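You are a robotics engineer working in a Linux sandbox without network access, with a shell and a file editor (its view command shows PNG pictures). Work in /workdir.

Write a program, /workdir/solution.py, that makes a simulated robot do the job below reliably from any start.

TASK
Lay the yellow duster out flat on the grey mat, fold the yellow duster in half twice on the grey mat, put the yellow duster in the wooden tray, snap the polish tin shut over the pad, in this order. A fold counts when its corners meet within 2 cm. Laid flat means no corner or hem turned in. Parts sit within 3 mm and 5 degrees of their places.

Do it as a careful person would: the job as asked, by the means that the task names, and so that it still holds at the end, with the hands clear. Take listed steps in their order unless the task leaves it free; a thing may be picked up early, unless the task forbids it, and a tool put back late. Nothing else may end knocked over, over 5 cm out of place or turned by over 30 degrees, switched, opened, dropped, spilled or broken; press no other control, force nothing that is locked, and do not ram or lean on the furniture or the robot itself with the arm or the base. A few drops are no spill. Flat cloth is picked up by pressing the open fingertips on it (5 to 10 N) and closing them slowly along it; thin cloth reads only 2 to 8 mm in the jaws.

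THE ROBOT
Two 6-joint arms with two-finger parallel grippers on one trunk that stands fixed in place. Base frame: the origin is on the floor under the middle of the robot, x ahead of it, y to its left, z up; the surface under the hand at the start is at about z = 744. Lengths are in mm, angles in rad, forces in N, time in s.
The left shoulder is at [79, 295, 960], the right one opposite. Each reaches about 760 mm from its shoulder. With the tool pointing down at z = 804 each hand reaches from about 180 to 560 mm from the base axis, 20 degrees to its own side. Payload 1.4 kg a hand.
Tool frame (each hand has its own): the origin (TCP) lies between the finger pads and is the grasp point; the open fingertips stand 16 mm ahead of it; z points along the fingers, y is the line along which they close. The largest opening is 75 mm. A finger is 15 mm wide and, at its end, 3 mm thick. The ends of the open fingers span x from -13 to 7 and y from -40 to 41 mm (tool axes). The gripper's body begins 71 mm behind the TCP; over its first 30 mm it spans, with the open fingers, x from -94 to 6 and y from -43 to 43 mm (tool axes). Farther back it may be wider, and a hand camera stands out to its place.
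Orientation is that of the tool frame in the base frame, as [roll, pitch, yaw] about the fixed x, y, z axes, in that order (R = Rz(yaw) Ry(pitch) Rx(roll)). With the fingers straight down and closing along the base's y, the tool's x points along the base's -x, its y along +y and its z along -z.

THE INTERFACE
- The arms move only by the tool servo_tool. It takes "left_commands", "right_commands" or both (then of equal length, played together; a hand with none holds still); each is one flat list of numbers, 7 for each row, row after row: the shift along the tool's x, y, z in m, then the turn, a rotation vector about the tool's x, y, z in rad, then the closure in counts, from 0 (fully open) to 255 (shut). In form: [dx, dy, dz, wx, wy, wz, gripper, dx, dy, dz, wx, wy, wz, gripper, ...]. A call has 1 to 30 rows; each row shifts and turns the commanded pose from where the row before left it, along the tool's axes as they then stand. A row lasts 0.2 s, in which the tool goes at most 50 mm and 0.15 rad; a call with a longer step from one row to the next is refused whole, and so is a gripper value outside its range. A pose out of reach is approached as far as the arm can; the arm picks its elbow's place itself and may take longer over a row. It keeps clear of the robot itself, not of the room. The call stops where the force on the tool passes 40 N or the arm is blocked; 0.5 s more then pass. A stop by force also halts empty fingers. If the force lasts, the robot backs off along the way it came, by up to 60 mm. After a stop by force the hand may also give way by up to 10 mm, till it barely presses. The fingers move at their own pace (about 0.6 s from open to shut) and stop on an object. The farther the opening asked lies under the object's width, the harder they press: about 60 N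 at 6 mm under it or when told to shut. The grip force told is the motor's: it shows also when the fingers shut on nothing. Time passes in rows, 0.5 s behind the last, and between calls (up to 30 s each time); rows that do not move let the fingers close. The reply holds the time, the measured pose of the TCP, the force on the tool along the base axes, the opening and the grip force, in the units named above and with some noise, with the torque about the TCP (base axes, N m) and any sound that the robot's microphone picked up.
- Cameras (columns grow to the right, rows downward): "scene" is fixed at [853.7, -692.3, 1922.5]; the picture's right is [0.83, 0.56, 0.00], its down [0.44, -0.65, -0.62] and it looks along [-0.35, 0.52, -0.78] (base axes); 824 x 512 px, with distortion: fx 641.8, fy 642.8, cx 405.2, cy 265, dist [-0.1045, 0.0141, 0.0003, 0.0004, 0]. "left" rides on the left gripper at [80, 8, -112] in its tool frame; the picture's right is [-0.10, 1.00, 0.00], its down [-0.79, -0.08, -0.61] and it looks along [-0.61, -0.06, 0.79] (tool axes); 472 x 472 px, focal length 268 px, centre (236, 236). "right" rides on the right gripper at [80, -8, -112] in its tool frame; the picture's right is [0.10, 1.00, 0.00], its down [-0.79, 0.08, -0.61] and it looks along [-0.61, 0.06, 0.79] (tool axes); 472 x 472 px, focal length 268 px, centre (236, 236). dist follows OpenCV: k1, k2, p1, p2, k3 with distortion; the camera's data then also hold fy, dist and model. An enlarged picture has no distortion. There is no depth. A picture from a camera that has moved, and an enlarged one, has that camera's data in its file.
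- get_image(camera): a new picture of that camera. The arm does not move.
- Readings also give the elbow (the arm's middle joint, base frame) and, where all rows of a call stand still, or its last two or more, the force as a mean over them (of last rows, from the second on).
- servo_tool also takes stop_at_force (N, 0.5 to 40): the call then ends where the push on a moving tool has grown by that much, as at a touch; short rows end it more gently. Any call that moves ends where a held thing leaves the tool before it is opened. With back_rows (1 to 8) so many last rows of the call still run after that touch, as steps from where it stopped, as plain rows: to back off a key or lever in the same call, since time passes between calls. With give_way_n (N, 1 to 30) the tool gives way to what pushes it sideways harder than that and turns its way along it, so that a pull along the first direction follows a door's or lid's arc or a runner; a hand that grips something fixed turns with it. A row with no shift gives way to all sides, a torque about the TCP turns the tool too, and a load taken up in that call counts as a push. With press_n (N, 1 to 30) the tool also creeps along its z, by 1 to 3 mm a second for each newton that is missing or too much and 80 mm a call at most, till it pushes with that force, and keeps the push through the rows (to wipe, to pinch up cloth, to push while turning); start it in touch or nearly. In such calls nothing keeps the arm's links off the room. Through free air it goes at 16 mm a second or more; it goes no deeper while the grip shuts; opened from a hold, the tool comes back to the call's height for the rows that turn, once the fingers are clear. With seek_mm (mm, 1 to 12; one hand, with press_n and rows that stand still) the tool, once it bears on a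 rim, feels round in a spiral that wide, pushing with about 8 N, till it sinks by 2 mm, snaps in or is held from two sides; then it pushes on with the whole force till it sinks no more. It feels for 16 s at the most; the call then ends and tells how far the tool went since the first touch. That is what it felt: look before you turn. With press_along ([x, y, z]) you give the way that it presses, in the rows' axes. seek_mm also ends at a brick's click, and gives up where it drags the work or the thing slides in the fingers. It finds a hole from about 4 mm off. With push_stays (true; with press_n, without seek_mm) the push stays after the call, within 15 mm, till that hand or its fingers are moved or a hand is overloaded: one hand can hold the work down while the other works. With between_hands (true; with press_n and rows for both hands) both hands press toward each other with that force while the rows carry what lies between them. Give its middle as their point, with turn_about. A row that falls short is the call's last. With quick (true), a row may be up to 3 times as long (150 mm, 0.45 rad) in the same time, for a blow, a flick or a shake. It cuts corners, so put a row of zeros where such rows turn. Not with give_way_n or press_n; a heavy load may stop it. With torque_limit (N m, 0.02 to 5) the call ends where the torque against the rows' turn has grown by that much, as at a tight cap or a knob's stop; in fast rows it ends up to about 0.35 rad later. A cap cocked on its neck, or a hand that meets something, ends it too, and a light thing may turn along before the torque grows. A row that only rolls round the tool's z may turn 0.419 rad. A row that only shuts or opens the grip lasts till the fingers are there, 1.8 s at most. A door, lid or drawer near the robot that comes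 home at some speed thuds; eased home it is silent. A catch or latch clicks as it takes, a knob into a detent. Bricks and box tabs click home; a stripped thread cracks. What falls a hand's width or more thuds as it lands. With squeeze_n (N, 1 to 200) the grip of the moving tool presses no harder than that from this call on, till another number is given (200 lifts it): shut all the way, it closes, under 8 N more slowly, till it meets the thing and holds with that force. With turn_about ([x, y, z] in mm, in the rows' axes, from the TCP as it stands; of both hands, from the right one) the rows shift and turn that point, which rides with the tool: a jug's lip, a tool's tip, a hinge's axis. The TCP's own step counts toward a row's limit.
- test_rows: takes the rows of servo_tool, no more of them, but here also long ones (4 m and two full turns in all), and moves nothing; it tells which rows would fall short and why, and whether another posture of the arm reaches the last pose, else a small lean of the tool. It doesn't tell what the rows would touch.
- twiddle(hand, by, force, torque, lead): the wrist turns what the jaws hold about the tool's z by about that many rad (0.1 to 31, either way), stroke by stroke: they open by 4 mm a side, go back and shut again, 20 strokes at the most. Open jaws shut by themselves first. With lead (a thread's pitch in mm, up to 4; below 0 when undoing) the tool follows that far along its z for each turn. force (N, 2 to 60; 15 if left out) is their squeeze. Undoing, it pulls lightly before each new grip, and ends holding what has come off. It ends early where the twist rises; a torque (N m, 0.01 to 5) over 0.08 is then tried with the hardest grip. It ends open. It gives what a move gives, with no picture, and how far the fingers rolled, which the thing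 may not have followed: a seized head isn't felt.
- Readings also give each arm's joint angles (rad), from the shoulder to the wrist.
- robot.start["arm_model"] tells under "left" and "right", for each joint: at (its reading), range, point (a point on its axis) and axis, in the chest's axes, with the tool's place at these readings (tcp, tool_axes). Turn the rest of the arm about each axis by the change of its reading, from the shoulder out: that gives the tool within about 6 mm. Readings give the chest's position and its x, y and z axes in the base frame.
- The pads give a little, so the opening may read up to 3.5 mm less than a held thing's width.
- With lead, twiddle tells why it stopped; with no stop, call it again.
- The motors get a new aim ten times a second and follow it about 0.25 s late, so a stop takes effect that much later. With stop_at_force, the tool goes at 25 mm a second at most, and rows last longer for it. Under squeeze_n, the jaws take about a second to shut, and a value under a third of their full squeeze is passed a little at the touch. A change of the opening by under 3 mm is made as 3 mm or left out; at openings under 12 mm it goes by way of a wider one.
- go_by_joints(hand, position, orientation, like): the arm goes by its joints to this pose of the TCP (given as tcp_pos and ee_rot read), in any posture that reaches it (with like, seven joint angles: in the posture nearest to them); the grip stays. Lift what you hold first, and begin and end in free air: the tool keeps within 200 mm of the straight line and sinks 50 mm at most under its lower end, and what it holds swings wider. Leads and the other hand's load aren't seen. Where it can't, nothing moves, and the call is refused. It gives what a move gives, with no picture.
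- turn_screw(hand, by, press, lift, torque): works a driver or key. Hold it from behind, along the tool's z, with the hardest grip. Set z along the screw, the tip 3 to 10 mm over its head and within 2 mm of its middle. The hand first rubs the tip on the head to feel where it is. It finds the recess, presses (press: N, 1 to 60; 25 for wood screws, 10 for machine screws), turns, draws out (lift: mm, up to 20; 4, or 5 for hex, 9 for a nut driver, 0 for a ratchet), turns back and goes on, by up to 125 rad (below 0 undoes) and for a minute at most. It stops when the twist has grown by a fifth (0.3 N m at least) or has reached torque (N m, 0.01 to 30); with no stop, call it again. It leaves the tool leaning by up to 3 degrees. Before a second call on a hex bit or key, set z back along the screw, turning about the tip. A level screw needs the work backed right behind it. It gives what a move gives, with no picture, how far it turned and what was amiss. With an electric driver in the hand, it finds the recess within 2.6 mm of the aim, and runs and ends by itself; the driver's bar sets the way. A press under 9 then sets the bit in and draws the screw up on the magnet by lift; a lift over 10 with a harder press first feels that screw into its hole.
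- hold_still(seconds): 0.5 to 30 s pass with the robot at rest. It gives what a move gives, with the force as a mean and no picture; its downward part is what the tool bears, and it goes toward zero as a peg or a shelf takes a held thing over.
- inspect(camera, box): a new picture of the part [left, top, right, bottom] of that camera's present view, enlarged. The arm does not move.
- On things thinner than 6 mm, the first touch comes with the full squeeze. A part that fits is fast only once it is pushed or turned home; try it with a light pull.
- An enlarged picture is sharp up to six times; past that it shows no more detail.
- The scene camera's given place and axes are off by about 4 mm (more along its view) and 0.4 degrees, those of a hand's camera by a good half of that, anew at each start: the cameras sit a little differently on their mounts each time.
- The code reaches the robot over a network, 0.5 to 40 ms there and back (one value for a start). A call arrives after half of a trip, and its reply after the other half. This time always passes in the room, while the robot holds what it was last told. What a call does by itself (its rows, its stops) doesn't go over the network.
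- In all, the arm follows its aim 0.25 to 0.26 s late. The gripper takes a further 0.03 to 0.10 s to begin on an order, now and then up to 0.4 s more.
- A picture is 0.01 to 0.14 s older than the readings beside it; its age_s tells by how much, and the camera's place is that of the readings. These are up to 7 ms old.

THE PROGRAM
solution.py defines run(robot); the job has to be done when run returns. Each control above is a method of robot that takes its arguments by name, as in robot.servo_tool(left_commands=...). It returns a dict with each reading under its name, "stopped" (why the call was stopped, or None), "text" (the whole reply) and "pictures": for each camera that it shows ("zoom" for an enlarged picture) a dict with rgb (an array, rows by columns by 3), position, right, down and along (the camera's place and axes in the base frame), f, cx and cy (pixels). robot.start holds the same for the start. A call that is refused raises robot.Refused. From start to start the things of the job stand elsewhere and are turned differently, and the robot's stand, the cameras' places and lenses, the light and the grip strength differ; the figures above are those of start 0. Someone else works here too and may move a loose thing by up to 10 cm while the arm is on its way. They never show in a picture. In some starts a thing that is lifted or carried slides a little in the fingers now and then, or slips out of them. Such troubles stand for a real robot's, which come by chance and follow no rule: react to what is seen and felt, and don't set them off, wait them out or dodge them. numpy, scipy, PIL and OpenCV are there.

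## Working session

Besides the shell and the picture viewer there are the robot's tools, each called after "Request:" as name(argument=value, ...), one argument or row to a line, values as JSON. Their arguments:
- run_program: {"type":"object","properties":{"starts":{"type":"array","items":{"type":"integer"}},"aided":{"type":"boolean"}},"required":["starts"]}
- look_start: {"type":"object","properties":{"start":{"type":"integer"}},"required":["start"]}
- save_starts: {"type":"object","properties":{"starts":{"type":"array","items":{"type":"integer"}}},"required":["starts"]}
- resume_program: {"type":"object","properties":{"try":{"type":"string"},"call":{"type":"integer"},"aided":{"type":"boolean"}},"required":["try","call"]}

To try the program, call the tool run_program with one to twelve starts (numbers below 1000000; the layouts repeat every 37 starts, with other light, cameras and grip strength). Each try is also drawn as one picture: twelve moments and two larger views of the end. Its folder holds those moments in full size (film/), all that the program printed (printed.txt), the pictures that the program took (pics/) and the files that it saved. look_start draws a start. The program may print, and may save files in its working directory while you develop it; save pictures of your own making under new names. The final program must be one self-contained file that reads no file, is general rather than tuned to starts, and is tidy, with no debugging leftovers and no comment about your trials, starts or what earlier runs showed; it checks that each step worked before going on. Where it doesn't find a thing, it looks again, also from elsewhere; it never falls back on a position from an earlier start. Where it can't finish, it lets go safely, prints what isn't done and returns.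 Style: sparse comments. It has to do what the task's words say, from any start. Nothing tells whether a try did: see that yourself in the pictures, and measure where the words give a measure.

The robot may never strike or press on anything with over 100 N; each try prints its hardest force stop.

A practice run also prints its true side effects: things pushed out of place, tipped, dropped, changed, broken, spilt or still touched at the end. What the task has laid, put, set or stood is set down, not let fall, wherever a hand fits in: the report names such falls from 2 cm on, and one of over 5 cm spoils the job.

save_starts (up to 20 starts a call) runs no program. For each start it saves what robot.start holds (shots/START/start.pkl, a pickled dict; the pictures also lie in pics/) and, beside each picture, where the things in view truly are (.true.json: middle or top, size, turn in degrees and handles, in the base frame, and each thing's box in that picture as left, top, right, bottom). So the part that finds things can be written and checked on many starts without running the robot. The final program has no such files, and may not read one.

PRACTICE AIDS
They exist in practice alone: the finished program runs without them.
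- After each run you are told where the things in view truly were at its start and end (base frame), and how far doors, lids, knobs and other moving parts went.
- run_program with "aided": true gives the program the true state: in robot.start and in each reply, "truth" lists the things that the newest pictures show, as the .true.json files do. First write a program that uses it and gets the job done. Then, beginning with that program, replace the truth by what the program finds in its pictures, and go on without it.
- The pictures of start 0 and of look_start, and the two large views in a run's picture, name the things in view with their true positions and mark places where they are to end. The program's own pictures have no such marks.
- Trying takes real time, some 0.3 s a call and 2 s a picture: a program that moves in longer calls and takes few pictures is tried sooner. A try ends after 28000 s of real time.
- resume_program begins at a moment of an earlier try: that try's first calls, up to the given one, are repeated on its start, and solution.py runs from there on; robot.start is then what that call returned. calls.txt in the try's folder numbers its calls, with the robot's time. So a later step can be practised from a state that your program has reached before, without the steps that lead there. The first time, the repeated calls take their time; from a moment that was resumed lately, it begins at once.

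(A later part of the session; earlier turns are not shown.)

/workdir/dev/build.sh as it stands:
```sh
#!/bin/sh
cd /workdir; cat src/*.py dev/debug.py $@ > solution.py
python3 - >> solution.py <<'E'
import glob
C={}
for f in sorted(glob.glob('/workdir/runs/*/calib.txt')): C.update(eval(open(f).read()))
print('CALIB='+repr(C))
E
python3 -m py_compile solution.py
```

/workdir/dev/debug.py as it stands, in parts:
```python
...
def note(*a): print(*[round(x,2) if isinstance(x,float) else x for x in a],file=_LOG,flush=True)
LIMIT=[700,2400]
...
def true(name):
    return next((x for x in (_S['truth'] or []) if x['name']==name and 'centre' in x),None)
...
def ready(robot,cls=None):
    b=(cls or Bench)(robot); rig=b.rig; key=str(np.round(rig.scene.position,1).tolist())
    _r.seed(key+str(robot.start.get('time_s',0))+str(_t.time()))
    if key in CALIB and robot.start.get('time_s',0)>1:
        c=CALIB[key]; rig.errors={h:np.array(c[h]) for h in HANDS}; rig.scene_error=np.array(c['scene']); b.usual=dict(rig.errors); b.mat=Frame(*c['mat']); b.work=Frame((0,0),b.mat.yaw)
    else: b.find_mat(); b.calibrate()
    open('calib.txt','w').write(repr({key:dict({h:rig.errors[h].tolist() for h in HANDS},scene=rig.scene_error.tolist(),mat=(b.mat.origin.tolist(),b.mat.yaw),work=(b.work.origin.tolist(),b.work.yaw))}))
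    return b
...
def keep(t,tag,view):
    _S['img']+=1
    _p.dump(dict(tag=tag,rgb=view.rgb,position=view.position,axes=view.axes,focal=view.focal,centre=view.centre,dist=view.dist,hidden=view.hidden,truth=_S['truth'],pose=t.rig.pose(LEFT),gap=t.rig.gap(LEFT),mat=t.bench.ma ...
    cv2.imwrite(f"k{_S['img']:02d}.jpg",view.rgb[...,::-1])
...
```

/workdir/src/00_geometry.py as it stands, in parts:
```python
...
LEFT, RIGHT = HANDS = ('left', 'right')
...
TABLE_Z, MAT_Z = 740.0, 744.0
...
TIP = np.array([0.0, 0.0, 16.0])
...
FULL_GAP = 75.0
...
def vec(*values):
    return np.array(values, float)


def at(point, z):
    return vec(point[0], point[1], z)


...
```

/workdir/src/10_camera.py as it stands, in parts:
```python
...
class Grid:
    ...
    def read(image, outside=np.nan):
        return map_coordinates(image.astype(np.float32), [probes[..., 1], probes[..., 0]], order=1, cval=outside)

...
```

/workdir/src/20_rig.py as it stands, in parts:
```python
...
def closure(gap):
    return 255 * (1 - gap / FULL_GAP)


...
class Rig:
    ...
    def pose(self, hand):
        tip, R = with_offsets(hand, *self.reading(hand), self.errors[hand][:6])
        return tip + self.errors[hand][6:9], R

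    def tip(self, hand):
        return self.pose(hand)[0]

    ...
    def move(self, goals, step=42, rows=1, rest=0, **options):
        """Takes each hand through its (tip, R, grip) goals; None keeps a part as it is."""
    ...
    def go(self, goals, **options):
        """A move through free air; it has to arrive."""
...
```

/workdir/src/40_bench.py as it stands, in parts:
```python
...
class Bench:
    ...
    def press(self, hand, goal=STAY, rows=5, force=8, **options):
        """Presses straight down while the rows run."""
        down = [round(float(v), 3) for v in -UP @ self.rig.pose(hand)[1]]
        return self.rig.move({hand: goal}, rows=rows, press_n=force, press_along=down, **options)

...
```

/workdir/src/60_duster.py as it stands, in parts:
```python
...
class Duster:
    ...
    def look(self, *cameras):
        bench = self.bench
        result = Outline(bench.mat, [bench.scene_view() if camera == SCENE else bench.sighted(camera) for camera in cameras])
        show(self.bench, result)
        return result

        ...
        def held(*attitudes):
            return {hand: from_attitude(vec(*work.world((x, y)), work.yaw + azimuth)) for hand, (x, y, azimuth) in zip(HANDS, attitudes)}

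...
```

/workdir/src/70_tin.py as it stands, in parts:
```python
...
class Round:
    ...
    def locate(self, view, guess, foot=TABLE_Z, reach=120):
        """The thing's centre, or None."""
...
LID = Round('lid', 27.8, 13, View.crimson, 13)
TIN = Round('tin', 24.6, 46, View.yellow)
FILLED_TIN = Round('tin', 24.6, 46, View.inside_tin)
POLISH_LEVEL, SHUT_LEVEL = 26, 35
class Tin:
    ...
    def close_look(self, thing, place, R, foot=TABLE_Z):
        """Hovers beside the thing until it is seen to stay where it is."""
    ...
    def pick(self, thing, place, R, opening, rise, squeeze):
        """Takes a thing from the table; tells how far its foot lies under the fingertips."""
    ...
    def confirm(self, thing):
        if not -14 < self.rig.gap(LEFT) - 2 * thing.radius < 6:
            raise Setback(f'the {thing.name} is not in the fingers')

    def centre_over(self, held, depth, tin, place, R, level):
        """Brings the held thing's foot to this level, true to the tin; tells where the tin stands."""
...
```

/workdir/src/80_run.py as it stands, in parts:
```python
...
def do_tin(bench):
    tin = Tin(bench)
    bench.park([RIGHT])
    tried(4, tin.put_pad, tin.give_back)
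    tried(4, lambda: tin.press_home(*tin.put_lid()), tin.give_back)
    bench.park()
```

```bash
cd /workdir; cat src/70_tin.py; ls runs | tail -30; cat dev/pk.sh dev/seq.py dev/mt.py dev/pf.sh
```

```text
# ---------------------------------------------------------------- the polish tin

class Round:
    """An upright round thing; its colour shows on its top and as far as the skirt reaches down from it."""

    def __init__(self, name, radius, height, colour, skirt=0):
        self.name, self.radius, self.height, self.colour, self.skirt = name, radius, height, colour, skirt

    def match(self, view, guess, top, reach, cell, band):
        """The place within reach of the guess where the thing's outline shows best, and how well (at most 1)."""
        eye = view.position
        shrink = (eye[2] - top) / (eye[2] - top + self.skirt)
        foot = (eye[:2] - guess) * (1 - shrink)
        small = Grid(Frame((0, 0), 0), cell * np.ceil((self.radius + norm(foot) + band) / cell), cell)
        beyond = np.min([np.linalg.norm(small.points - share * foot, axis=2) - self.radius * (1 + share * (shrink - 1))
                         for share in np.linspace(0, 1, 7)], axis=0)
        kernel = (np.clip(-beyond / cell, -0.5, 0.5) * (abs(beyond) < band)).astype(np.float32)
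        kernel /= 2 * np.where(kernel > 0, kernel[kernel > 0].sum(), -kernel[kernel < 0].sum())
        grid = Grid(Frame(guess, 0), reach + small.ticks[-1], cell)
        signs = np.where(view.hidden & ~self.colour(view), 0, 2.0 * self.colour(view) - 1)
        score = cv2.matchTemplate(np.nan_to_num(view.sample(signs, grid.level(top))), kernel, cv2.TM_CCORR)
        _, best, _, cells = cv2.minMaxLoc(score)
        return grid.place(np.add(cells, len(kernel) // 2)), best

    def locate(self, view, guess, foot=TABLE_Z, reach=120):
        """The thing's centre, or None."""
        top = foot + self.height
        centre, _ = self.match(view, guess, top, reach, 2, 14)
        centre, _ = self.match(view, centre, top, 10, 1, 8)
        centre, score = self.match(view, centre, top, 4, 0.25, 5)
        note('  locate', self.name, centre, float(score))
        return centre if score > 0.5 else None


PAD = Round('pad', 18.3, 17, View.cream, 4)
HELD_PAD = Round('pad', 17.5, 17, lambda view: view.cream(-0.35), 15)
LID = Round('lid', 27.8, 13, View.crimson, 13)
TIN = Round('tin', 24.6, 46, View.yellow)
FILLED_TIN = Round('tin', 24.6, 46, View.inside_tin)
POLISH_LEVEL, SHUT_LEVEL = 26, 35


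class Tin:
    """Putting the pad into the tin and the lid on it, with the left hand."""

    def __init__(self, bench):
        self.bench, self.rig = bench, bench.rig
        self.sag = 0.0

    def find(self, *things):
        """Where these things stand on the table."""
        bench, rig = self.bench, self.rig
        places = {}
        for spot, height in (((-170, 410), 420), ((-90, 520), 380), ((-150, 250), 380), ((60, 450), 440), ((0, 100), 440)):
            rig.go({LEFT: bench.overlook(LEFT, bench.mat.world(spot), height)}, rest=1)
            view = rig.look(LEFT)
            keep(self, 'over', view)
            for thing in things:
                if places.get(thing) is None:
                    places[thing] = thing.locate(view, bench.mat.world(spot), reach=260)
            if all(places[thing] is not None for thing in things):
                return [places[thing] for thing in things]
        raise Setback(f'the {next(thing.name for thing in things if places[thing] is None)} is not in sight')

    def orientation(self, place, goal):
        """A hold that suits both places and leaves the fingers the most room beside the first."""
        rig = self.rig
        view = rig.look(LEFT)
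        taken = ~(view.green() | view.grey())

        def crowding(azimuth):
            spots = [at(place + toward(azimuth) * ahead + across(toward(azimuth)) * side, TABLE_Z + 15)
                     for ahead in (-12, 0, 12) for side in (-60, -50, -42, 42, 50, 60)]
            return np.nanmean(np.r_[view.sample(taken, np.array([spots]))[0], 0])

        def cost(option):
            azimuth, tilt = option
            return 4 * crowding(azimuth) + 4 * tilt + 0.4 * abs(azimuth - bearing(LEFT, place))

        for azimuth, tilt in sorted(itertools.product(np.arange(-1.9, 1.9, 0.1), np.arange(0, 0.5, 0.1)), key=cost):
            R = tool(azimuth, tilt)
            if all(rig.reaches(LEFT, at(point, z), R) for point in (place, goal) for z in (TABLE_Z, TABLE_Z + 120)):
                return R
        raise Setback('the tin or its parts are out of reach')

    def close_look(self, thing, place, R, foot=TABLE_Z):
        """Hovers beside the thing until it is seen to stay where it is."""
        rig = self.rig
        for _ in range(4):
            over = at(place, foot + thing.height + 62) - 45 * R[:, 0]
            rig.go({LEFT: (at(over, max(over[2], TABLE_Z + 85)), R, None)}, rest=1)
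            view = rig.look(LEFT)
            keep(self, thing.name, view)
            before, place = place, thing.locate(view, place, foot)
            if place is None:
                break
            if norm(place - before) < 15:
                return place, view
        raise Setback(f'the {thing.name} is not where it was')

    def pick(self, thing, place, R, opening, rise, squeeze):
        """Takes a thing from the table; tells how far its foot lies under the fingertips."""
        rig = self.rig
        rig.move({LEFT: (None, None, closure(opening))})
        place, _ = self.close_look(thing, place, R)
        rig.go({LEFT: [(at(place, TABLE_Z + 60), R, None), (at(place, TABLE_Z + 22), R, None)]}, step=30)
        rig.settle({LEFT: (at(place, TABLE_Z + 6), R, None)}, 1)
        table = self.bench.touch(LEFT)
        note('touch', thing.name, rig.tip(LEFT), rig.force(LEFT), place)
        if table > TABLE_Z + 10:
            raise Setback(f'the fingers do not get round the {thing.name}')
        self.sag = table - TABLE_Z
        rig.settle({LEFT: (at(place, table + rise), R, None)}, 1)
        rig.move({LEFT: (None, None, SHUT)}, rows=2, squeeze_n=squeeze)
        depth = rig.tip(LEFT)[2] - table
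        note('held', thing.name, rig.gap(LEFT), 'depth', float(depth))
        self.confirm(thing)
        rig.go({LEFT: (at(place, TABLE_Z + 110), R, None)}, step=30)
        self.confirm(thing)
        return depth

    def confirm(self, thing):
        if not -14 < self.rig.gap(LEFT) - 2 * thing.radius < 6:
            raise Setback(f'the {thing.name} is not in the fingers')

    def centre_over(self, held, depth, tin, place, R, level):
        """Brings the held thing's foot to this level, true to the tin; tells where the tin stands."""
        rig = self.rig
        place, view = self.close_look(tin, place, R)
        self.confirm(held)
        tip = rig.tip(LEFT)
        centre = held.locate(view, tip[:2], tip[2] - depth, 24)
        offset = vec(0, 0) if centre is None else centre - tip[:2]
        note('in hand', held.name, offset, centre is not None, 'along x', float(offset @ R[:2, 0]))
        for height in (TIN.height + 16, level):
            rig.settle({LEFT: (at(place - offset, TABLE_Z + self.sag + height + depth), R, None)}, 0.8)
        self.confirm(held)
        return place

    def put_pad(self):
        rig = self.rig
        pad, tin = self.find(PAD, FILLED_TIN)
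        if norm(pad - tin) < 25:
            return tin
        R = self.orientation(pad, tin)
        depth = self.pick(PAD, pad, R, 58, 8, 10)
        tin = self.centre_over(HELD_PAD, depth, TIN, tin, R, POLISH_LEVEL + 7)
        note('pad down', rig.tip(LEFT), rig.force(LEFT), true('round pad'), true('polish tin'))
        rig.move({LEFT: (None, None, closure(42))}, rows=2)
        rig.go({LEFT: (rig.tip(LEFT) + 50 * UP, None, None)}, step=20)
        tin, view = self.close_look(FILLED_TIN, tin, R)
        pad = PAD.locate(view, tin, TABLE_Z + POLISH_LEVEL, 30)
        note('pad in', true('round pad'))
        if pad is None or norm(pad - tin) > 10:
            raise Setback('the pad does not lie in the tin')
        return tin

    def put_lid(self):
        rig = self.rig
        lid, tin = self.find(LID, FILLED_TIN)
        R = self.orientation(lid, tin)
        depth = self.pick(LID, lid, R, FULL_GAP, 3, 30)
        tin = self.centre_over(LID, depth, FILLED_TIN, tin, R, TIN.height + 5)
        self.bench.press(LEFT, rows=8, force=25, seek_mm=5)
        note('seek', rig.tip(LEFT), true('polish tin lid'), true('polish tin'))
        rig.move({LEFT: (None, None, OPEN)})
        rig.go({LEFT: (rig.tip(LEFT) + 50 * UP, None, None)}, step=25)
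        return tin, R

    def press_home(self, tin, R):
        """Presses on the lid's middle; its height tells whether it is home."""
        rig = self.rig
        lid, _ = self.close_look(LID, tin, R, TABLE_Z + SHUT_LEVEL)
        top = TABLE_Z + self.sag + SHUT_LEVEL + LID.height
        rig.go({LEFT: (at(lid, top + 40), R, closure(24))}, step=30)
        rig.settle({LEFT: (at(lid, top + 12), R, None)}, 1)
        self.bench.touch(LEFT)
        self.bench.press(LEFT, rows=8, force=30)
        proud = rig.tip(LEFT)[2] - top
        note('pressed', float(proud), rig.force(LEFT), true('polish tin lid'))
        rig.go({LEFT: (at(lid, top + 70), R, None)}, step=25)
        if abs(proud) > 6:
            raise Setback('the lid does not sit on the tin')

    def give_back(self):
        rig = self.rig
        rig.move({LEFT: (None, None, closure(min(rig.gap(LEFT) + 12, FULL_GAP)))})
        self.bench.park([LEFT])


018_start3
018_start31
018_start33
018_start4
018_start8
018_start9
019_start0
020_start0
021_start0
022_start0
023_start0
024_start0
025_start0
026_start0
027_start0
028_start0
029_start0
030_start0
031_start0
032_start0
033_start0
034_start0
035_start0
036_start0
037_start0
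038_start0
039_start0
040_start0
041_start0
042_start0
#!/bin/sh
cd /workdir; grep -E "SURVEY|STRIP|PACK|STOW|^corner|NIP|CYCLE|stretch|Error|Setback|^VIEW.*open (0\.[89]|1)|$3zzzz" runs/$1/log.txt | cut -c1-260 | sed -e 's/array//g'
ls runs/$1/p[lr][0-9]*.jpg >/dev/null 2>&1 && python3 dev/mt.py view/p.jpg 160 ${2:-12} runs/$1/p[lr][0-9]*.jpg
python3 - $1 <<'F'
import sys,cv2,numpy as np,subprocess
d='runs/'+sys.argv[1]; fs=[]; last=None
for l in open(d+'/log.txt'):
    if l.startswith('VIEW'): last=int(l.split()[1])
    if l.startswith('SNAP'): fs.append(f'{d}/v{int(l.split()[1]):02d}.jpg')
    if l.startswith(('SURVEY','STRIP','PACK','STOWED')): fs.append(f'{d}/v{last:02d}.jpg')
subprocess.run(['python3','dev/mt.py','view/q.jpg','300','6']+fs)
ims=[i for i in (__import__("os").path.exists("view/p.jpg") and cv2.imread("view/p.jpg"),cv2.imread('view/q.jpg')) if i is not None and i is not False]; W=max(i.shape[1] for i in ims)
cv2.imwrite('view/a.jpg',np.vstack([np.pad(i,((0,0),(0,W-i.shape[1]),(0,0))) for i in ims]))
F
rm -f view/p.jpg view/q.jpg
import sys,re,glob,cv2,numpy as np
# seq.py RUN H COLS starts... : survey views and hangs of each start in a row
run,H,N=sys.argv[1],int(sys.argv[2]),int(sys.argv[3]); rows=[]; W0=H*43//40
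for s in sys.argv[4:]:
    d=f'runs/{run}_start{s}'; L=[l for l in open(d+'/log.txt') if not l.startswith('  #')]; ims=[]; last=None; sur=None; span=''
    for i,l in enumerate(L):
        if l.startswith('VIEW'): last=int(l.split()[1])
        if l.startswith('stretch'): span=l.split()[1][:3]
        if l.startswith(('SURVEY','STRIP','PACK','STOWED')):
            im=cv2.resize(cv2.imread(f'{d}/v{last:02d}.jpg')[70:470,60:490],(W0,H),interpolation=cv2.INTER_AREA)
            cv2.putText(im,f'{s} v{last} {l.split()[0]}',(3,14),0,.45,(255,255,255),1); ims.append(im); sur=im
            m=re.search(r'MAT ([-\d.]+) ([-\d.]+) ([-\d.]+)',''.join(L))
        if l.startswith('NIP') and sur is not None:
            import pickle; o=pickle.load(open(glob.glob(d+'/o*.pkl')[0],'rb')); org,yaw=o['mat']
            p=np.array(re.search(r'at \[([^\]]*)\]',l).group(1).split(),float)-org; x,y=p@[np.cos(yaw),np.sin(yaw)],p@[-np.sin(yaw),np.cos(yaw)]
            c=((250-(y-40)/1.4-60)*W0/430,(250-x/1.4-70)*H/400); ok=float(l.split()[3])>1
            cv2.drawMarker(sur,(int(c[0]),int(c[1])),(255,0,0) if ok else (0,0,255),cv2.MARKER_TILTED_CROSS,8,2)
        if l.startswith('SNAP') and N>0:
            im=cv2.imread(f'{d}/v{int(l.split()[1]):02d}.jpg'); y=(im[...,2].astype(int)-im[...,0]>60)&(im[...,1]>0.68*im[...,2]); cx=int(np.median(np.nonzero(y)[1])) if y.any() else 0
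            w=min(im.shape[1],int(im.shape[0]*.7)); x0=int(np.clip(cx-w//2,0,im.shape[1]-w))
            im=cv2.resize(im[:,x0:x0+w],(int(H*.7),H),interpolation=cv2.INTER_AREA); cv2.putText(im,span,(3,H-6),0,.5,(0,255,255),1); ims.append(im)
        if l.startswith(('LAY','FETCH','SETBACK','FAULT')) and sur is not None:
            cv2.putText(sur,' '.join(l.split()[l.startswith('SET'):][:5])[:30],(3,H-6-14*l.startswith(('SET','FAU'))),0,.42,(0,255,255),1)
    n=abs(N)
    if ims: rows+=[np.hstack(ims[i:i+n]) for i in range(0,len(ims),n)]
W=max(r.shape[1] for r in rows)
cv2.imwrite('view/a.jpg',np.vstack([np.pad(r,((0,0),(0,W-r.shape[1]),(0,0))) for r in rows]))
import sys,glob,cv2,numpy as np,os
# mt.py out H cols files...
out,H,cols=sys.argv[1],int(sys.argv[2]),int(sys.argv[3]); fs=sys.argv[4:]
ims=[]
for f in fs:
    i=cv2.imread(f); i=cv2.resize(i,(int(i.shape[1]*H/i.shape[0]),H),interpolation=cv2.INTER_AREA)
    cv2.putText(i,f.replace('runs/','').replace('start','').replace('.jpg','').replace('.png',''),(3,14),0,.45,(255,255,255),1); ims.append(i)
rows=[np.hstack(ims[i:i+cols]) for i in range(0,len(ims),cols)]
W=max(r.shape[1] for r in rows)
cv2.imwrite(out,np.vstack([np.pad(r,((0,0),(0,W-r.shape[1]),(0,0))) for r in rows]))
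#!/bin/sh
cd /workdir; for r in $@; do grep -E "NIP|BEFORE|brush|PEEK|SNAP.*corners|PACK|CLEAR|ENDS|STRIP|STOWED|short|Setback|Error" runs/${r}/log.txt | cut -c1-250; done; python3 dev/mt.py view/a.jpg 400 4 $(for r in $@; do ls runs/${r}/p[lr][0-9]*.jpg; grep ^SNAP runs/${r}/log.txt | awk -v r=$r '{printf "runs/%s/v%02d.jpg\n",r,$2}'; done)
```

```bash
cd /workdir; for s in 0 1 3 4 8 9; do echo "== $s"; grep -nE "seek|pressed|in hand|held|pad down|pad in|SETBACK|click|sound" runs/018_start$s/log.txt | cut -c1-420 | tail -14; done
```

```text
== 0
201:SETBACK the duster does not lie flat
222:held pad 29.3 depth 9.83
227:in hand pad [0. 0.] False along x 0.0
231:pad down [385.9 238.9 783.8] [ 1.1 -1.  -0.3] {'name': 'round pad', 'centre': [386.0, 239.0, 784.0], 'size': [38.0, 38.0, 17.0], 'yaw': 101.0, 'tilt': 1, 'foot_top_z': [775.0, 793.0]} {'name': 'polish tin', 'centre': [387.0, 241.0, 763.0], 'size': [54.0, 54.0, 46.0], 'yaw': -81.0, 'tilt': 0, 'foot_top_z': [740.0, 786.0]}
236:SETBACK the tin is not where it was
254:SETBACK the pad is not in sight
272:SETBACK the pad is not in sight
290:SETBACK the pad is not in sight
== 1
173:SETBACK the duster does not lie flat
195:held pad 29.2 depth 9.12
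197:  #188 servo_tool t=225.9 w=516 5  l[479, 131, 867] F[1, -1, 0] g0.0 stopped in row 5 (left hand): the held thing left the tool; the commanded pose is now the measured one
200:SETBACK the pad is not in the fingers
217:held pad 35.6 depth 11.21
222:in hand pad [0. 0.] False along x 0.0
228:pad down [424.2 133.9 785.3] [-0.3  0.6 -0.1] {'name': 'round pad', 'centre': [423.0, 139.0, 809.0], 'size': [38.0, 38.0, 17.0], 'yaw': -22.0, 'tilt': 48, 'foot_top_z': [785.0, 832.0]} {'name': 'polish tin', 'centre': [434.0, 134.0, 763.0], 'size': [54.0, 54.0, 46.0], 'yaw': -73.0, 'tilt': 0, 'foot_top_z': [740.0, 786.0]}
234:pad in {'name': 'round pad', 'centre': [437.0, 138.0, 774.0], 'size': [38.0, 38.0, 17.0], 'yaw': -15.0, 'tilt': 0, 'foot_top_z': [766.0, 783.0]}
251:held lid 56.8 depth 2.24
256:in hand lid [ 1.2 -3.8] True along x -1.62
263:  #242 servo_tool t=283.3 w=578 8 {'press_n': 25, 'seek_mm': 5} l[425, 134, 795] F[1, 0, 4] g56.4 the left tool went since the first touch: [-2.8, -1.2, -8.4] stopped in row 8 (left hand): it sank and bears again, or is held from two sides; the commanded pose is now the measured one
264:seek [417.8 136.6 774.8] {'name': 'polish tin lid', 'centre': [427.0, 135.0, 787.0], 'size': [58.0, 58.0, 13.0], 'yaw': -113.0, 'tilt': 18, 'foot_top_z': [770.0, 804.0]} {'name': 'polish tin', 'centre': [433.0, 134.0, 763.0], 'size': [54.0, 54.0, 46.0], 'yaw': -72.0, 'tilt': 0, 'foot_top_z': [740.0, 786.0]}
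274:pressed 2.95 [ 1.6  0.6 29.9] {'name': 'polish tin lid', 'centre': [427.0, 134.0, 787.0], 'size': [58.0, 58.0, 13.0], 'yaw': -114.0, 'tilt': 18, 'foot_top_z': [769.0, 804.0]}
== 3
14:SETBACK the arm was stopped on its way
26:SETBACK the arm was stopped on its way
129:SETBACK the arm was stopped on its way
134:SETBACK the arm was stopped on its way
158:held pad 0.0 depth 9.42
159:SETBACK the pad is not in the fingers
178:held pad 31.0 depth 9.09
183:in hand pad [0. 0.] False along x 0.0
188:pad down [277.7 228.1 777.2] [-0.9  0.3 -0.4] {'name': 'round pad', 'centre': [270.0, 234.0, 777.0], 'size': [38.0, 38.0, 17.0], 'yaw': 161.0, 'tilt': 2, 'foot_top_z': [768.0, 786.0]} {'name': 'polish tin', 'centre': [269.0, 237.0, 763.0], 'size': [54.0, 54.0, 46.0], 'yaw': -148.0, 'tilt': 0, 'foot_top_z': [740.0, 786.0]}
193:SETBACK the tin is not where it was
211:SETBACK the pad is not in sight
229:SETBACK the pad is not in sight
== 4
85:SETBACK it is not in sight
106:held pad 30.9 depth 7.99
111:in hand pad [0. 0.] False along x 0.0
117:pad down [403.6  88.8 775. ] [ 0.8 -0.5 -1.1] {'name': 'round pad', 'centre': [393.0, 84.0, 777.0], 'size': [38.0, 38.0, 17.0], 'yaw': 94.0, 'tilt': 1, 'foot_top_z': [768.0, 786.0]} {'name': 'polish tin', 'centre': [394.0, 84.0, 763.0], 'size': [54.0, 54.0, 46.0], 'yaw': 6.0, 'tilt': 0, 'foot_top_z': [740.0, 786.0]}
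122:SETBACK the tin is not where it was
140:SETBACK the pad is not in sight
158:SETBACK the pad is not in sight
176:SETBACK the pad is not in sight
== 8
263:SETBACK the duster does not lie flat
285:held pad 28.7 depth 10.2
290:in hand pad [0. 0.] False along x 0.0
294:pad down [379.2 213.  784.2] [ 0.7 -0.6  0.8] {'name': 'round pad', 'centre': [371.0, 216.0, 781.0], 'size': [38.0, 38.0, 17.0], 'yaw': 55.0, 'tilt': 1, 'foot_top_z': [772.0, 790.0]} {'name': 'polish tin', 'centre': [370.0, 214.0, 763.0], 'size': [54.0, 54.0, 46.0], 'yaw': 77.0, 'tilt': 0, 'foot_top_z': [740.0, 786.0]}
299:SETBACK the tin is not where it was
317:SETBACK the pad is not in sight
335:SETBACK the pad is not in sight
353:SETBACK the pad is not in sight
== 9
208:SETBACK the duster does not lie flat
229:held pad 29.4 depth 7.79
234:in hand pad [0. 0.] False along x 0.0
240:pad down [318.  302.9 781. ] [ 0.7 -0.7 -0.7] {'name': 'round pad', 'centre': [328.0, 302.0, 782.0], 'size': [38.0, 38.0, 17.0], 'yaw': -49.0, 'tilt': 1, 'foot_top_z': [773.0, 791.0]} {'name': 'polish tin', 'centre': [328.0, 301.0, 763.0], 'size': [54.0, 54.0, 46.0], 'yaw': -25.0, 'tilt': 0, 'foot_top_z': [740.0, 786.0]}
245:SETBACK the tin is not where it was
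263:SETBACK the pad is not in sight
281:SETBACK the pad is not in sight
299:SETBACK the pad is not in sight
```

```bash
cd /workdir; grep -l "^pressed" runs/*/log.txt | while read f; do echo "$f $(grep -E '^seek' $f | sed -E "s/'(name|size|yaw)': [^,]*(, [0-9.]+, [0-9.]+\])?,//g" | cut -c1-260 | tail -1)"; grep -E '^pressed' $f | sed -E "s/'(name|size|yaw)': [^,]*(, [0-9.]+, [0-9.]+\])?,//g" | cut -c1-200; done; ls dev; ls runs/018_start0 | head -80
```

```text
runs/009_start0/log.txt 
pressed right [436.3 -49.5 744.4] aim [436.1 -48.1]
pressed right [ 435.6 -171.3  743.1] aim [ 435.5 -170.2]
pressed right [ 471.1 -154.5  744.6] aim [ 472.7 -155. ]
pressed right [ 448.7 -209.1  743.8] aim [ 448.9 -208.3]
runs/009_start11/log.txt 
pressed right [531.2 -70.1 741.1] aim [529.  -71.1]
pressed right [450.9 -67.5 742.2] aim [450.7 -67.9]
pressed right [ 386.1 -120.8  742.7] aim [ 384.8 -122. ]
pressed right [ 415.9 -209.8  741. ] aim [ 414.6 -209.2]
runs/009_start2/log.txt 
pressed right [525.4 -83.  740.8] aim [523.4 -85. ]
pressed right [448.9 -97.9 742.1] aim [448. -98.]
pressed right [372.6 -88.6 742.9] aim [374.4 -90.4]
pressed right [ 462.9 -179.3  741.7] aim [ 462.6 -180.1]
runs/009_start22/log.txt 
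pressed right [451.1 -22.7 742.8] aim [451.2 -22.7]
pressed right [ 380.2 -172.5  742.6] aim [ 381.3 -172.8]
pressed right [ 437.3 -176.   744.1] aim [ 439.8 -176.9]
pressed right [ 432.8 -298.4  753. ] aim [ 428.4 -299.3]
runs/009_start5/log.txt 
pressed right [338.3 -85.9 741.6] aim [338.6 -84.7]
pressed left [445.9 -21.9 742.7] aim [447.6 -23. ]
pressed right [ 459.7 -104.6  739.8] aim [ 459.4 -103.5]
runs/010_start0/log.txt 
pressed right [426.6 -54.  743.7] aim [427.9 -52.1]
runs/010_start11/log.txt 
pressed right [542.2 -71.8 739.5] aim [541.  -73.7]
pressed right [529.9 -84.9 741. ] aim [529.9 -85.1]
pressed right [ 422.2 -169.4  741.8] aim [ 423.3 -169.7]
runs/010_start2/log.txt 
pressed right [474.8 -81.2 742.6] aim [475.3 -80.9]
runs/010_start22/log.txt 
pressed right [455.4 -23.6 743.7] aim [455.  -24.6]
pressed right [ 440.7 -104.   742.3] aim [ 441.4 -105. ]
runs/010_start3/log.txt 
pressed right [ 415.8 -133.5  744.6] aim [ 414.9 -133.4]
runs/010_start5/log.txt 
pressed right [330.7 -90.7 742.1] aim [330.8 -89.2]
pressed right [ 470.  -145.7  739.7] aim [ 469.2 -145.8]
runs/011_start0/log.txt 
pressed right [431.2 -47.6 745.1] aim [431.6 -46. ]
pressed right [ 497.  -187.7  742.6] aim [ 496.8 -187.7]
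pressed right [ 497.2 -186.4  742. ] aim [ 497.  -186.3]
runs/011_start11/log.txt 
pressed right [537.7 -67.6 738.4] aim [539. -68.]
runs/011_start2/log.txt 
pressed right [523.7 -77.1 738.9] aim [523. -77.]
pressed right [516.5 -49.3 740.1] aim [517.  -49.6]
pressed right [516.6 -47.3 822.3] aim [528.3 -63.2]
pressed right [519.1 -64.9 739.4] aim [520.5 -65.1]
runs/011_start22/log.txt 
pressed right [452.6 -17.9 744. ] aim [452.1 -18.7]
pressed right [ 461.3 -102.1  742.1] aim [ 461.4 -102.4]
pressed right [ 477.5 -131.8  741.6] aim [ 477.6 -131.6]
runs/011_start3/log.txt 
pressed right [ 418.5 -128.   745.1] aim [ 417.7 -128. ]
runs/011_start5/log.txt 
pressed right [334.8 -85.4 741.9] aim [334.4 -84.4]
pressed right [ 464.7 -143.   740. ] aim [ 465.2 -142. ]
pressed right [ 466.2 -136.8  740.1] aim [ 467.2 -137.8]
runs/012_start0/log.txt 
pressed right [477.2 -33.8 742.7] aim [478.2 -32.9]
pressed right [471.9 -24.9 743. ] aim [472.3 -26.1]
pressed left [340.9 -39.5 751.1] aim [341.6 -38.9]
pressed right [ 625.8 -156.8  742.5] aim [ 626.2 -156.9]
pressed right [ 626.7 -148.   742.8] aim [ 626.  -147.9]
pressed left [340.4  17.9 747.7] aim [340.1  17.9]
pressed right [ 557.5 -174.   740.8] aim [ 557.5 -174.7]
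pressed left [637.1  34.1 749.5] aim [633.2  36.2]
pressed right [ 599.6 -275.7  741.7] aim [ 600.2 -276.2]
pressed left [633.6  26.9 749.3] aim [626.7  30. ]
pressed left [346.8  33.1 747.8] aim [347.7  32.4]
pressed right [ 347.9 -279.4  745. ] aim [ 346.9 -280.3]
runs/012_start1/log.txt 
pressed left [563.2 -29.  746.3] aim [560.5 -24.8]
pressed right [ 396.9 -108.6  749.8] aim [ 396.9 -110. ]
pressed right [ 396.4 -101.5  749.6] aim [ 398.3 -101.1]
pressed left [460.8 -27.1 743.7] aim [460.7 -26.4]
pressed right [ 611.7 -209.   745.4] aim [ 610.1 -208.1]
pressed left [414.4  -5.7 853.1] aim [419.3  -9.7]
pressed right [638.  -89.3 865.8] aim [659.1 -66.3]
pressed left [412.8  -6.9 832.2] aim [427.  -14.4]
pressed right [647.8 -73.9 814.6] aim [656.4 -57.7]
pressed left [416.2  -8.2 800.7] aim [418.2  -9.1]
pressed right [644.5 -82.9 824.3] aim [658.7 -65.7]
pressed left [416.9  -9.  764.7] aim [425.9 -13.8]
pressed right [654.3 -58.5 758.2] aim [655.9 -57.2]
runs/012_start16/log.txt 
pressed left [611.8  66.1 748.1] aim [610.  67.]
pressed right [448.5 -86.  744.7] aim [450.5 -85.1]
pressed right [450.9 -75.9 746. ] aim [451.2 -76.1]
pressed left [390.    1.8 746.9] aim [389.4   2.5]
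pressed right [ 573.9 -140.8  743.6] aim [ 572.6 -140.5]
pressed right [ 567.8 -141.4  760.1] aim [ 563.7 -142.1]
pressed left [375.5  -4.1 746.6] aim [376.4  -4.2]
pressed right [ 570.4 -137.8  743.5] aim [ 569.5 -137.1]
pressed right [ 562.6 -138.8  761.3] aim [ 560.7 -139.2]
pressed left [401.5 -27.  747.5] aim [400.7 -27.6]
pressed right [ 573.1 -128.9  741.8] aim [ 572.6 -130.7]
pressed left [394.7 -35.1 747.5] aim [395.5 -35. ]
pressed right [ 562.2 -132.8  741.5] aim [ 563.9 -132.9]
runs/012_start2/log.txt 
pressed left [566.   52.2 745.7] aim [567.3  51.6]
pressed right [383.9 -39.6 743.8] aim [384.6 -40. ]
pressed left [326.2  17.9 743.8] aim [327.7  18.7]
pressed right [ 545.8 -193.5  738.8] aim [ 546.  -194.2]
pressed right [ 535.8 -193.3  738.7] aim [ 537.  -193.5]
pressed left [325.4  16.2 744.2] aim [325.8  18.1]
pressed right [ 546.7 -192.5  738.1] aim [ 546.5 -192.7]
pressed right [ 538.1 -191.5  738.8] aim [ 537.5 -192.6]
pressed left [324.3  18.1 743.9] aim [325.4  19.2]
pressed right [ 551.8 -190.4  738.5] aim [ 551.4 -191.6]
pressed right [ 541.2 -190.5  739.1] aim [ 542.4 -191.6]
runs/012_start33/log.txt 
pressed left [468.6 -25.2 749.1] aim [469.2 -23.9]
pressed right [ 378.9 -184.5  745.9] aim [ 379.4 -183.6]
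pressed right [ 377.5 -173.9  745.6] aim [ 378.8 -174.6]
pressed left [355.1  -4.7 751. ] aim [356.9  -5.6]
pressed right [ 562.2 -211.5  738.8] aim [ 562.9 -211.9]
pressed right [ 553.9 -210.2  737.7] aim [ 553.9 -211.9]
pressed left [355.1 -20.1 751.5] aim [354.6 -20.2]
pressed right [ 574.  -207.4  737.9] aim [ 571.1 -208. ]
pressed right [ 562.3 -208.2  738.1] aim [ 562.2 -206.5]
pressed left [363.7 -18.3 751.5] aim [363.8 -18.5]
pressed right [ 337.6 -404.5  745. ] aim [ 338.6 -404. ]
runs/012_start9/log.txt 
pressed left [422.4 149.3 745.3] aim [422.4 149. ]
pressed right [271.1 101.  748.7] aim [271.3 101.4]
pressed right [413.3 124.1 746.6] aim [414.4 123.6]
pressed right [408.9 131.1 746.6] aim [409.  130.9]
pressed left [530.3  62.4 743.4] aim [530.   63.2]
pressed right [ 553.4 -140.5  744. ] aim [ 554.7 -141.3]
pressed left [591.7  75.8 744.5] aim [592.1  75.1]
pressed right [ 621.  -231.   743.7] aim [ 621.1 -230.8]
pressed left [587.   66.  744.3] aim [587.2  67.6]
pressed left [340.3  57.6 746.4] aim [339.3  58.3]
pressed right [ 346.4 -195.8  746.7] aim [ 347.6 -195.9]
runs/018_start1/log.txt seek [417.8 136.6 774.8] { 'centre': [427.0, 135.0, 787.0],   'tilt': 18, 'foot_top_z': [770.0, 804.0]} { 'centre': [433.0, 134.0, 763.0],   'tilt': 0, 'foot_top_z': [740.0, 786.0]}
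pressed 2.95 [ 1.6  0.6 29.9] { 'centre': [427.0, 134.0, 787.0],   'tilt': 18, 'foot_top_z': [769.0, 804.0]}
60_creaselift.txt
60_flipfold.txt
60_zlay.txt
base0.py
base1.py
build.sh
camerr.py
col.py
debug.py
e1.py
e2.py
e3.py
f2.sh
kin0.py
lib.py
mont.py
mt.py
pf.sh
pk.sh
pk2.sh
plan.py
reg.pkl
reg.py
reg2.py
reg3.py
seq.py
src_old
t1.py
t10.py
t11.py
t2.py
t20.py
t21.py
t22.py
t23.py
t24.py
t3.py
t4.py
t5.py
t6.py
t7.py
t8.py
t9.py
x1.py
x10.py
x11.py
x12.py
x13.py
x2.py
x3.py
x4.py
x5.py
x6.py
x7.py
x8.py
x9.py
calib.txt
calls.txt
film
film.png
k18.jpg
k18.pkl
k19.jpg
k19.pkl
k20.jpg
k20.pkl
k21.jpg
k21.pkl
k22.jpg
k22.pkl
k23.jpg
k23.pkl
k24.jpg
k24.pkl
k25.jpg
k25.pkl
k26.jpg
k26.pkl
k27.jpg
k27.pkl
k28.jpg
k28.pkl
k29.jpg
k29.pkl
k30.jpg
k30.pkl
k31.jpg
k31.pkl
k32.jpg
k32.pkl
k33.jpg
k33.pkl
k34.jpg
k34.pkl
k35.jpg
k35.pkl
k36.jpg
k36.pkl
log.txt
o01.pkl
o02.pkl
o03.pkl
o04.pkl
o06.pkl
o07.pkl
o09.pkl
o10.pkl
o12.pkl
o13.pkl
o15.pkl
o16.pkl
pics
printed.txt
solution.py
v01.jpg
v02.jpg
v03.jpg
v04.jpg
v05.jpg
v06.jpg
v07.jpg
v08.jpg
v09.jpg
v10.jpg
v11.jpg
v12.jpg
v13.jpg
v14.jpg
v15.jpg
v16.jpg
v17.jpg
```

```bash
cd /workdir; python3 dev/mt.py view/a.jpg 330 6 $(ls runs/018_start1/k*.jpg | tail -9) $(ls runs/018_start0/k*.jpg | head -5) $(ls runs/018_start9/k*.jpg | head -4); sed -n 176,280p runs/018_start1/log.txt | cut -c1-200 | grep -vE "^  #.*(get_image|inspect)" | tail -52
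```

```text
  #211 servo_tool t=249.1 w=541 1  l[429, 132, 833] F[1, 0, -1] g30.4
  #212 servo_tool t=249.8 w=541 1  l[432, 132, 810] F[0, 0, 1] g30.4
  #213 servo_tool t=250.6 w=542 1  l[429, 133, 804] F[0, 1, 0] g30.4
pad down [424.2 133.9 785.3] [-0.3  0.6 -0.1] {'name': 'round pad', 'centre': [423.0, 139.0, 809.0], 'size': [38.0, 38.0, 17.0], 'yaw': -22.0, 'tilt': 48, 'foot_top_z': [785.0, 832.0]} {'name': 'polis
  #214 servo_tool t=251.7 w=543 2  l[428, 134, 803] F[1, 0, 0] g42.4
  #215 servo_tool t=252.8 w=544 3  l[428, 133, 849] F[0, 0, -1] g42.4
  #216 servo_tool t=254.0 w=545 3  l[468, 107, 873] F[-2, 1, 0] g42.4
  locate tin [423.3 132.3] 0.68
  locate pad [425.8 136.1] 0.8
pad in {'name': 'round pad', 'centre': [437.0, 138.0, 774.0], 'size': [38.0, 38.0, 17.0], 'yaw': -15.0, 'tilt': 0, 'foot_top_z': [766.0, 783.0]}
  #218 servo_tool t=255.8 w=547 6  l[374, 187, 1019] F[-1, 1, 0] g75.2
  locate lid [413.6 259.1] 0.91
  locate tin [423.6 132.3] 0.5
  #220 servo_tool t=257.3 w=549 4  l[417, 292, 1034] F[0, 0, 0] g75.2
  locate tin [422.6 133.2] 0.57
  #223 servo_tool t=258.2 w=550 1  l[417, 292, 1034] F[0, 0, 0] g75.2
  #224 servo_tool t=260.0 w=552 6  l[466, 249, 846] F[-2, 0, 0] g75.2
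  locate lid [413.6 258.3] 0.94
  #226 servo_tool t=261.4 w=553 4  l[422, 254, 780] F[-1, 1, 0] g75.2
  #227 servo_tool t=262.1 w=554 1  l[420, 254, 766] F[-1, 1, 0] g75.2
  #228 servo_tool t=263.7 w=555 5 {'press_n': 8} l[420, 254, 754] F[0, 2, 9] g74.8
touch lid [413.6 257.1 734.7] [-0.1  1.8  9.2] [413.6 258.3]
  #229 servo_tool t=264.4 w=555 1  l[420, 254, 755] F[2, 0, 9] g74.8
  #230 servo_tool t=265.1 w=556 1  l[420, 255, 756] F[1, 1, -1] g75.2
  #231 servo_tool t=265.9 w=556 1  l[420, 255, 756] F[1, 0, 0] g75.2
  #232 servo_tool t=267.6 w=558 2 {'squeeze_n': 30} l[421, 255, 756] F[1, 0, 3] g56.8
held lid 56.8 depth 2.24
  #233 servo_tool t=268.9 w=559 4  l[419, 256, 867] F[-1, 0, -1] g56.8
  #234 servo_tool t=270.5 w=561 5  l[476, 123, 869] F[-1, 1, 0] g56.8
  locate tin [423.9 133.7] 0.68
  locate lid [469.6 121.9] 0.66
in hand lid [ 1.2 -3.8] True along x -1.62
  #236 servo_tool t=271.5 w=562 2  l[428, 138, 817] F[1, 0, 1] g56.8
  #237 servo_tool t=272.3 w=564 1  l[430, 136, 818] F[0, 1, 0] g56.8
  #238 servo_tool t=273.0 w=565 1  l[431, 134, 820] F[0, 0, 0] g56.8
  #239 servo_tool t=273.7 w=566 1  l[430, 134, 809] F[0, 0, 1] g56.8
  #240 servo_tool t=274.5 w=567 1  l[429, 135, 806] F[-1, 0, 0] g56.8
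  #241 servo_tool t=275.2 w=567 1  l[428, 136, 805] F[1, -1, 0] g56.8
  #242 servo_tool t=283.3 w=578 8 {'press_n': 25, 'seek_mm': 5} l[425, 134, 795] F[1, 0, 4] g56.4 the left tool went since the first touch: [-2.8, -1.2, -8.4] stopped in row 8 (left hand): it sank and
seek [417.8 136.6 774.8] {'name': 'polish tin lid', 'centre': [427.0, 135.0, 787.0], 'size': [58.0, 58.0, 13.0], 'yaw': -113.0, 'tilt': 18, 'foot_top_z': [770.0, 804.0]} {'name': 'polish tin', 'centre
  #243 servo_tool t=284.2 w=579 1  l[425, 135, 793] F[0, 0, 1] g74.4
  #244 servo_tool t=285.2 w=580 2  l[427, 134, 840] F[-1, 0, 0] g74.4
  #245 servo_tool t=286.3 w=581 3  l[478, 127, 875] F[-2, 0, 0] g74.4
  locate lid [418.9 135.5] 0.77
  #247 servo_tool t=287.6 w=582 3  l[423, 137, 839] F[0, 1, 0] g44.4
  #248 servo_tool t=288.3 w=583 1  l[427, 132, 817] F[0, 1, 0] g24.4
  #249 servo_tool t=289.1 w=584 1  l[425, 132, 814] F[-2, 1, 0] g24.4
  #250 servo_tool t=290.6 w=585 5 {'press_n': 8} l[424, 132, 811] F[0, 0, 7] g24.4
  #251 servo_tool t=292.7 w=587 8 {'press_n': 30} l[420, 133, 806] F[2, 1, 30] g24.4
pressed 2.95 [ 1.6  0.6 29.9] {'name': 'polish tin lid', 'centre': [427.0, 134.0, 787.0], 'size': [58.0, 58.0, 13.0], 'yaw': -114.0, 'tilt': 18, 'foot_top_z': [769.0, 804.0]}
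  #252 servo_tool t=293.9 w=588 3  l[428, 132, 852] F[1, 0, 0] g24.4
  #253 servo_tool t=296.2 w=590 9  l[335, 322, 1059] F[0, 0, -1] g75.2 r[333, -329, 1059] F[1, 0, 1] g74.8
```

View /workdir/view/a.jpg

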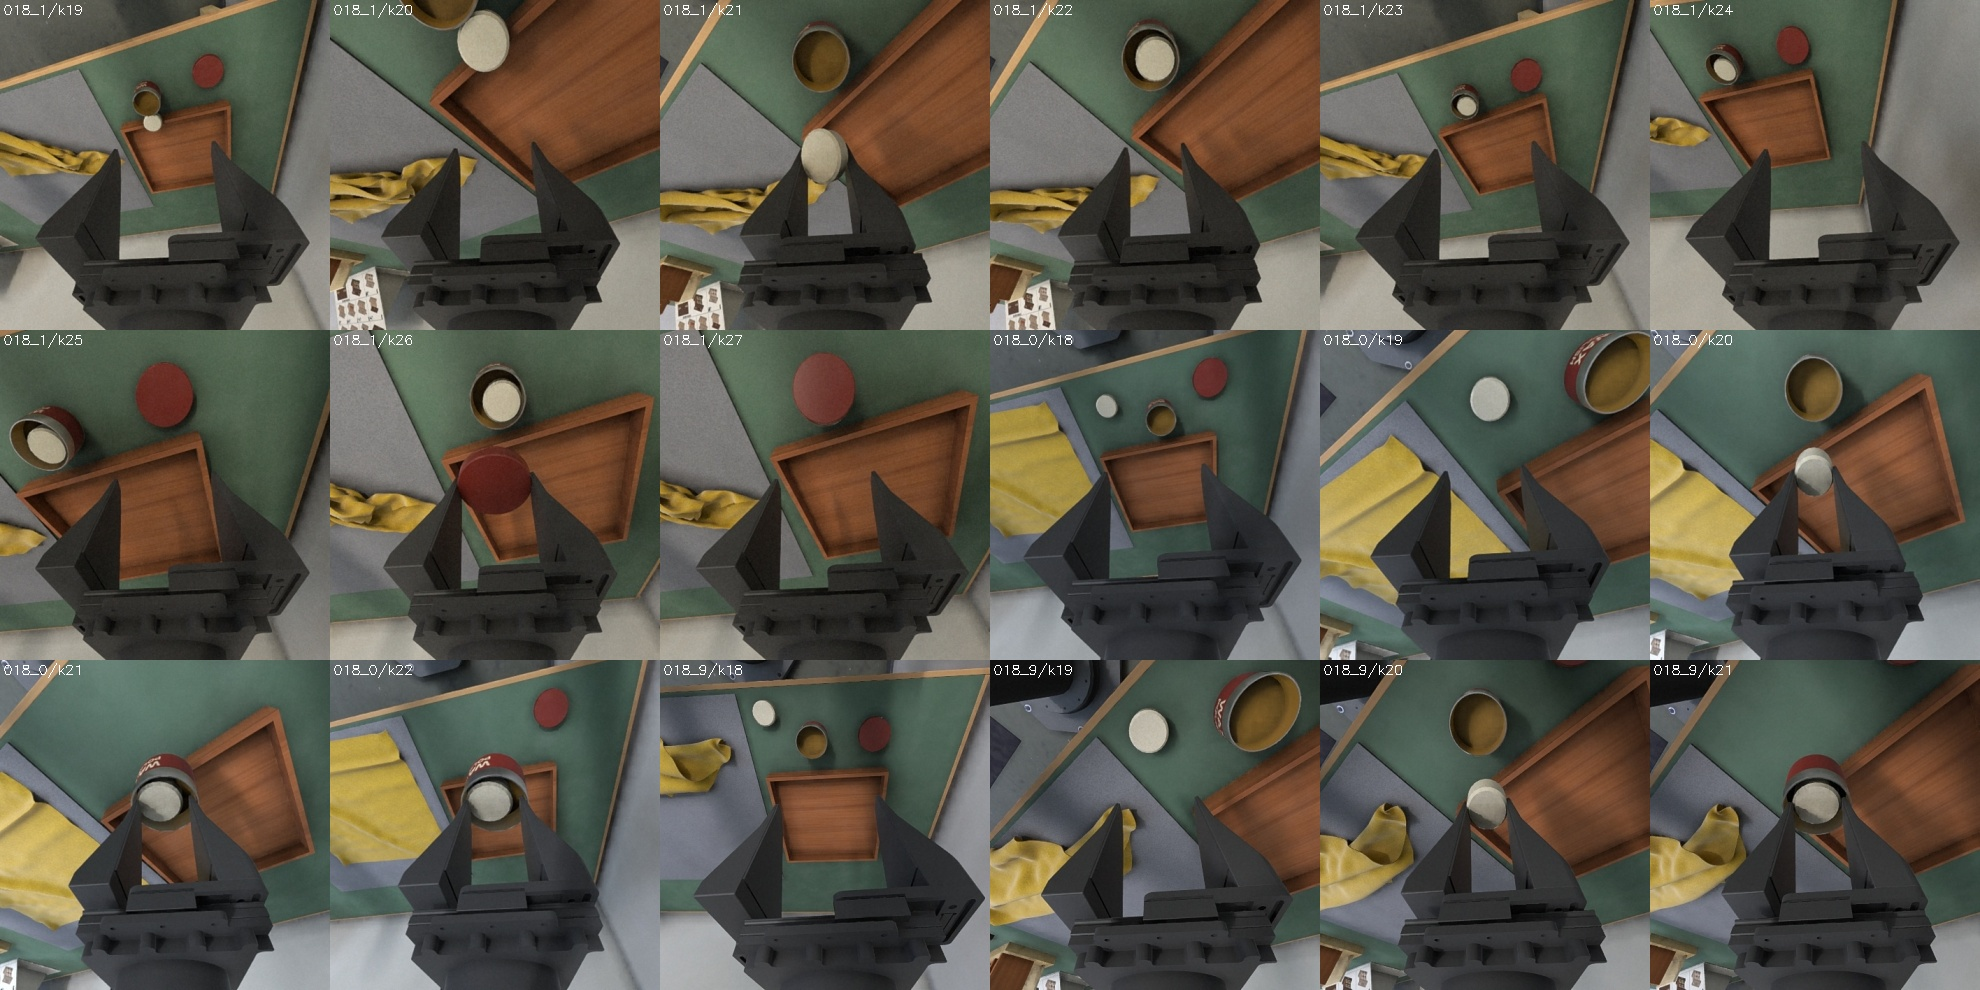

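```bash
cd /workdir; python3 - <<'E'
import re
s=open('src/70_tin.py').read()
s=s.replace("return centre if score > 0.5 else None","return centre if score > least else None").replace("foot=TABLE_Z, reach=120):","foot=TABLE_Z, reach=120, least=0.45):")
s=s.replace("centre = held.locate(view, tip[:2], tip[2] - depth, 24)","centre = held.locate(view, tip[:2], tip[2] - depth, 24, 0.3)")
s=s.replace("R, POLISH_LEVEL + 7)","R, TIN.height + 2.5 - depth)")
s=s.replace("rig.move({LEFT: (None, None, closure(42))}, rows=2)","rig.move({LEFT: (None, None, closure(50))}, rows=2)")
s=s.replace("""        self.confirm(thing)
        rig.go({LEFT: (at(place, TABLE_Z + 110), R, None)}, step=30)
""","""        self.confirm(thing)
        self.picked = place - rig.tip(LEFT)[:2] #dev
        rig.go({LEFT: (at(place, TABLE_Z + 85), R, None)}, step=30)
""")
s=s.replace("""        note('in hand', held.name, offset, centre is not None, 'along x', float(offset @ R[:2, 0]))
""","""        note('in hand', held.name, centre is not None, 'seen', offset @ R[:2, :2], 'picked', self.picked @ R[:2, :2])
        if held is LID: zoomed(self, 'held', at(tip, tip[2] + 6), 45); zoomed(self, 'tin', at(place, 786), 40) #dev
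""")
s=s.replace("""        depth = self.pick(LID, lid, R, FULL_GAP, 3, 30)
        tin = self.centre_over(LID, depth, FILLED_TIN, tin, R, TIN.height + 5)
        self.bench.press(LEFT, rows=8, force=25, seek_mm=5)
        note('seek', rig.tip(LEFT), true('polish tin lid'), true('polish tin'))
""","""        depth = self.pick(LID, lid, R, FULL_GAP, 2, 200)
        tin = self.centre_over(LID, depth, FILLED_TIN, tin, R, TIN.height + 5)
        zoomed(self, 'over', at(tin, 780), 55)
        note('LID over', rig.tip(LEFT), lidstate(R))
        for force in (4, 8, 14, 22, 30):
            self.bench.press(LEFT, rows=6, force=force)
            note('LID', force, 'level', float(rig.tip(LEFT)[2] - depth - self.sag - TABLE_Z), rig.tip(LEFT), rig.force(LEFT), lidstate(R))
""")
s=s.replace("note('pressed', float(proud), rig.force(LEFT), true('polish tin lid'))","note('LID pressed', float(proud), rig.force(LEFT), lidstate(R))")
s=s.replace("note('pad down', rig.tip(LEFT), rig.force(LEFT), true('round pad'), true('polish tin'))","note('PAD down', rig.tip(LEFT), rig.force(LEFT), lidstate(R, 'round pad'))").replace("note('pad in', true('round pad'))","note('PAD in', lidstate(R, 'round pad'))")
s=s.replace("""        lid, _ = self.close_look(LID, tin, R, TABLE_Z + SHUT_LEVEL)
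""","""        lid, _ = self.close_look(LID, tin, R, TABLE_Z + SHUT_LEVEL)
        zoomed(self, 'shut', at(lid, 786), 45)
""")
open('src/70_tin.py','w').write(s)
open('dev/debug.py','a').write('''
def lidstate(R,name='polish tin lid'):
    l,t=true(name),true('polish tin')
    if not(l and t): return 'none'
    d=np.subtract(l['centre'],t['centre'])
    return f"TRUE off {(d[:2]@R[:2,:2]).round(1).tolist()} z {l['centre'][2]} tilt {l['tilt']} tin {t['centre']} {t['tilt']}"
def zoomed(t,tag,point,radius):
    rig=t.rig; tip,R=rig.pose(LEFT); eye=vec(80,8,-112)-TIP
    ax=np.array([[-.1,1,0],[-.79,-.08,-.61],[-.61,-.06,.79]]); l=ax@((point-tip)@R-eye); c=236+268*l[:2]/l[2]; h=268*radius/l[2]*1.1
    c=np.clip(c,h,472-h); keep(t,'z'+tag,rig.look(LEFT,[c[0]-h,c[1]-h,c[0]+h,c[1]+h]))
''')
E
cat > dev/xt.py <<'E'
def main(robot):
    LIMIT[:]=[300,900]
    b=ready(robot)
    do_tin(b)
E
dev/build.sh dev/xt.py
```

```text
(no output)
```

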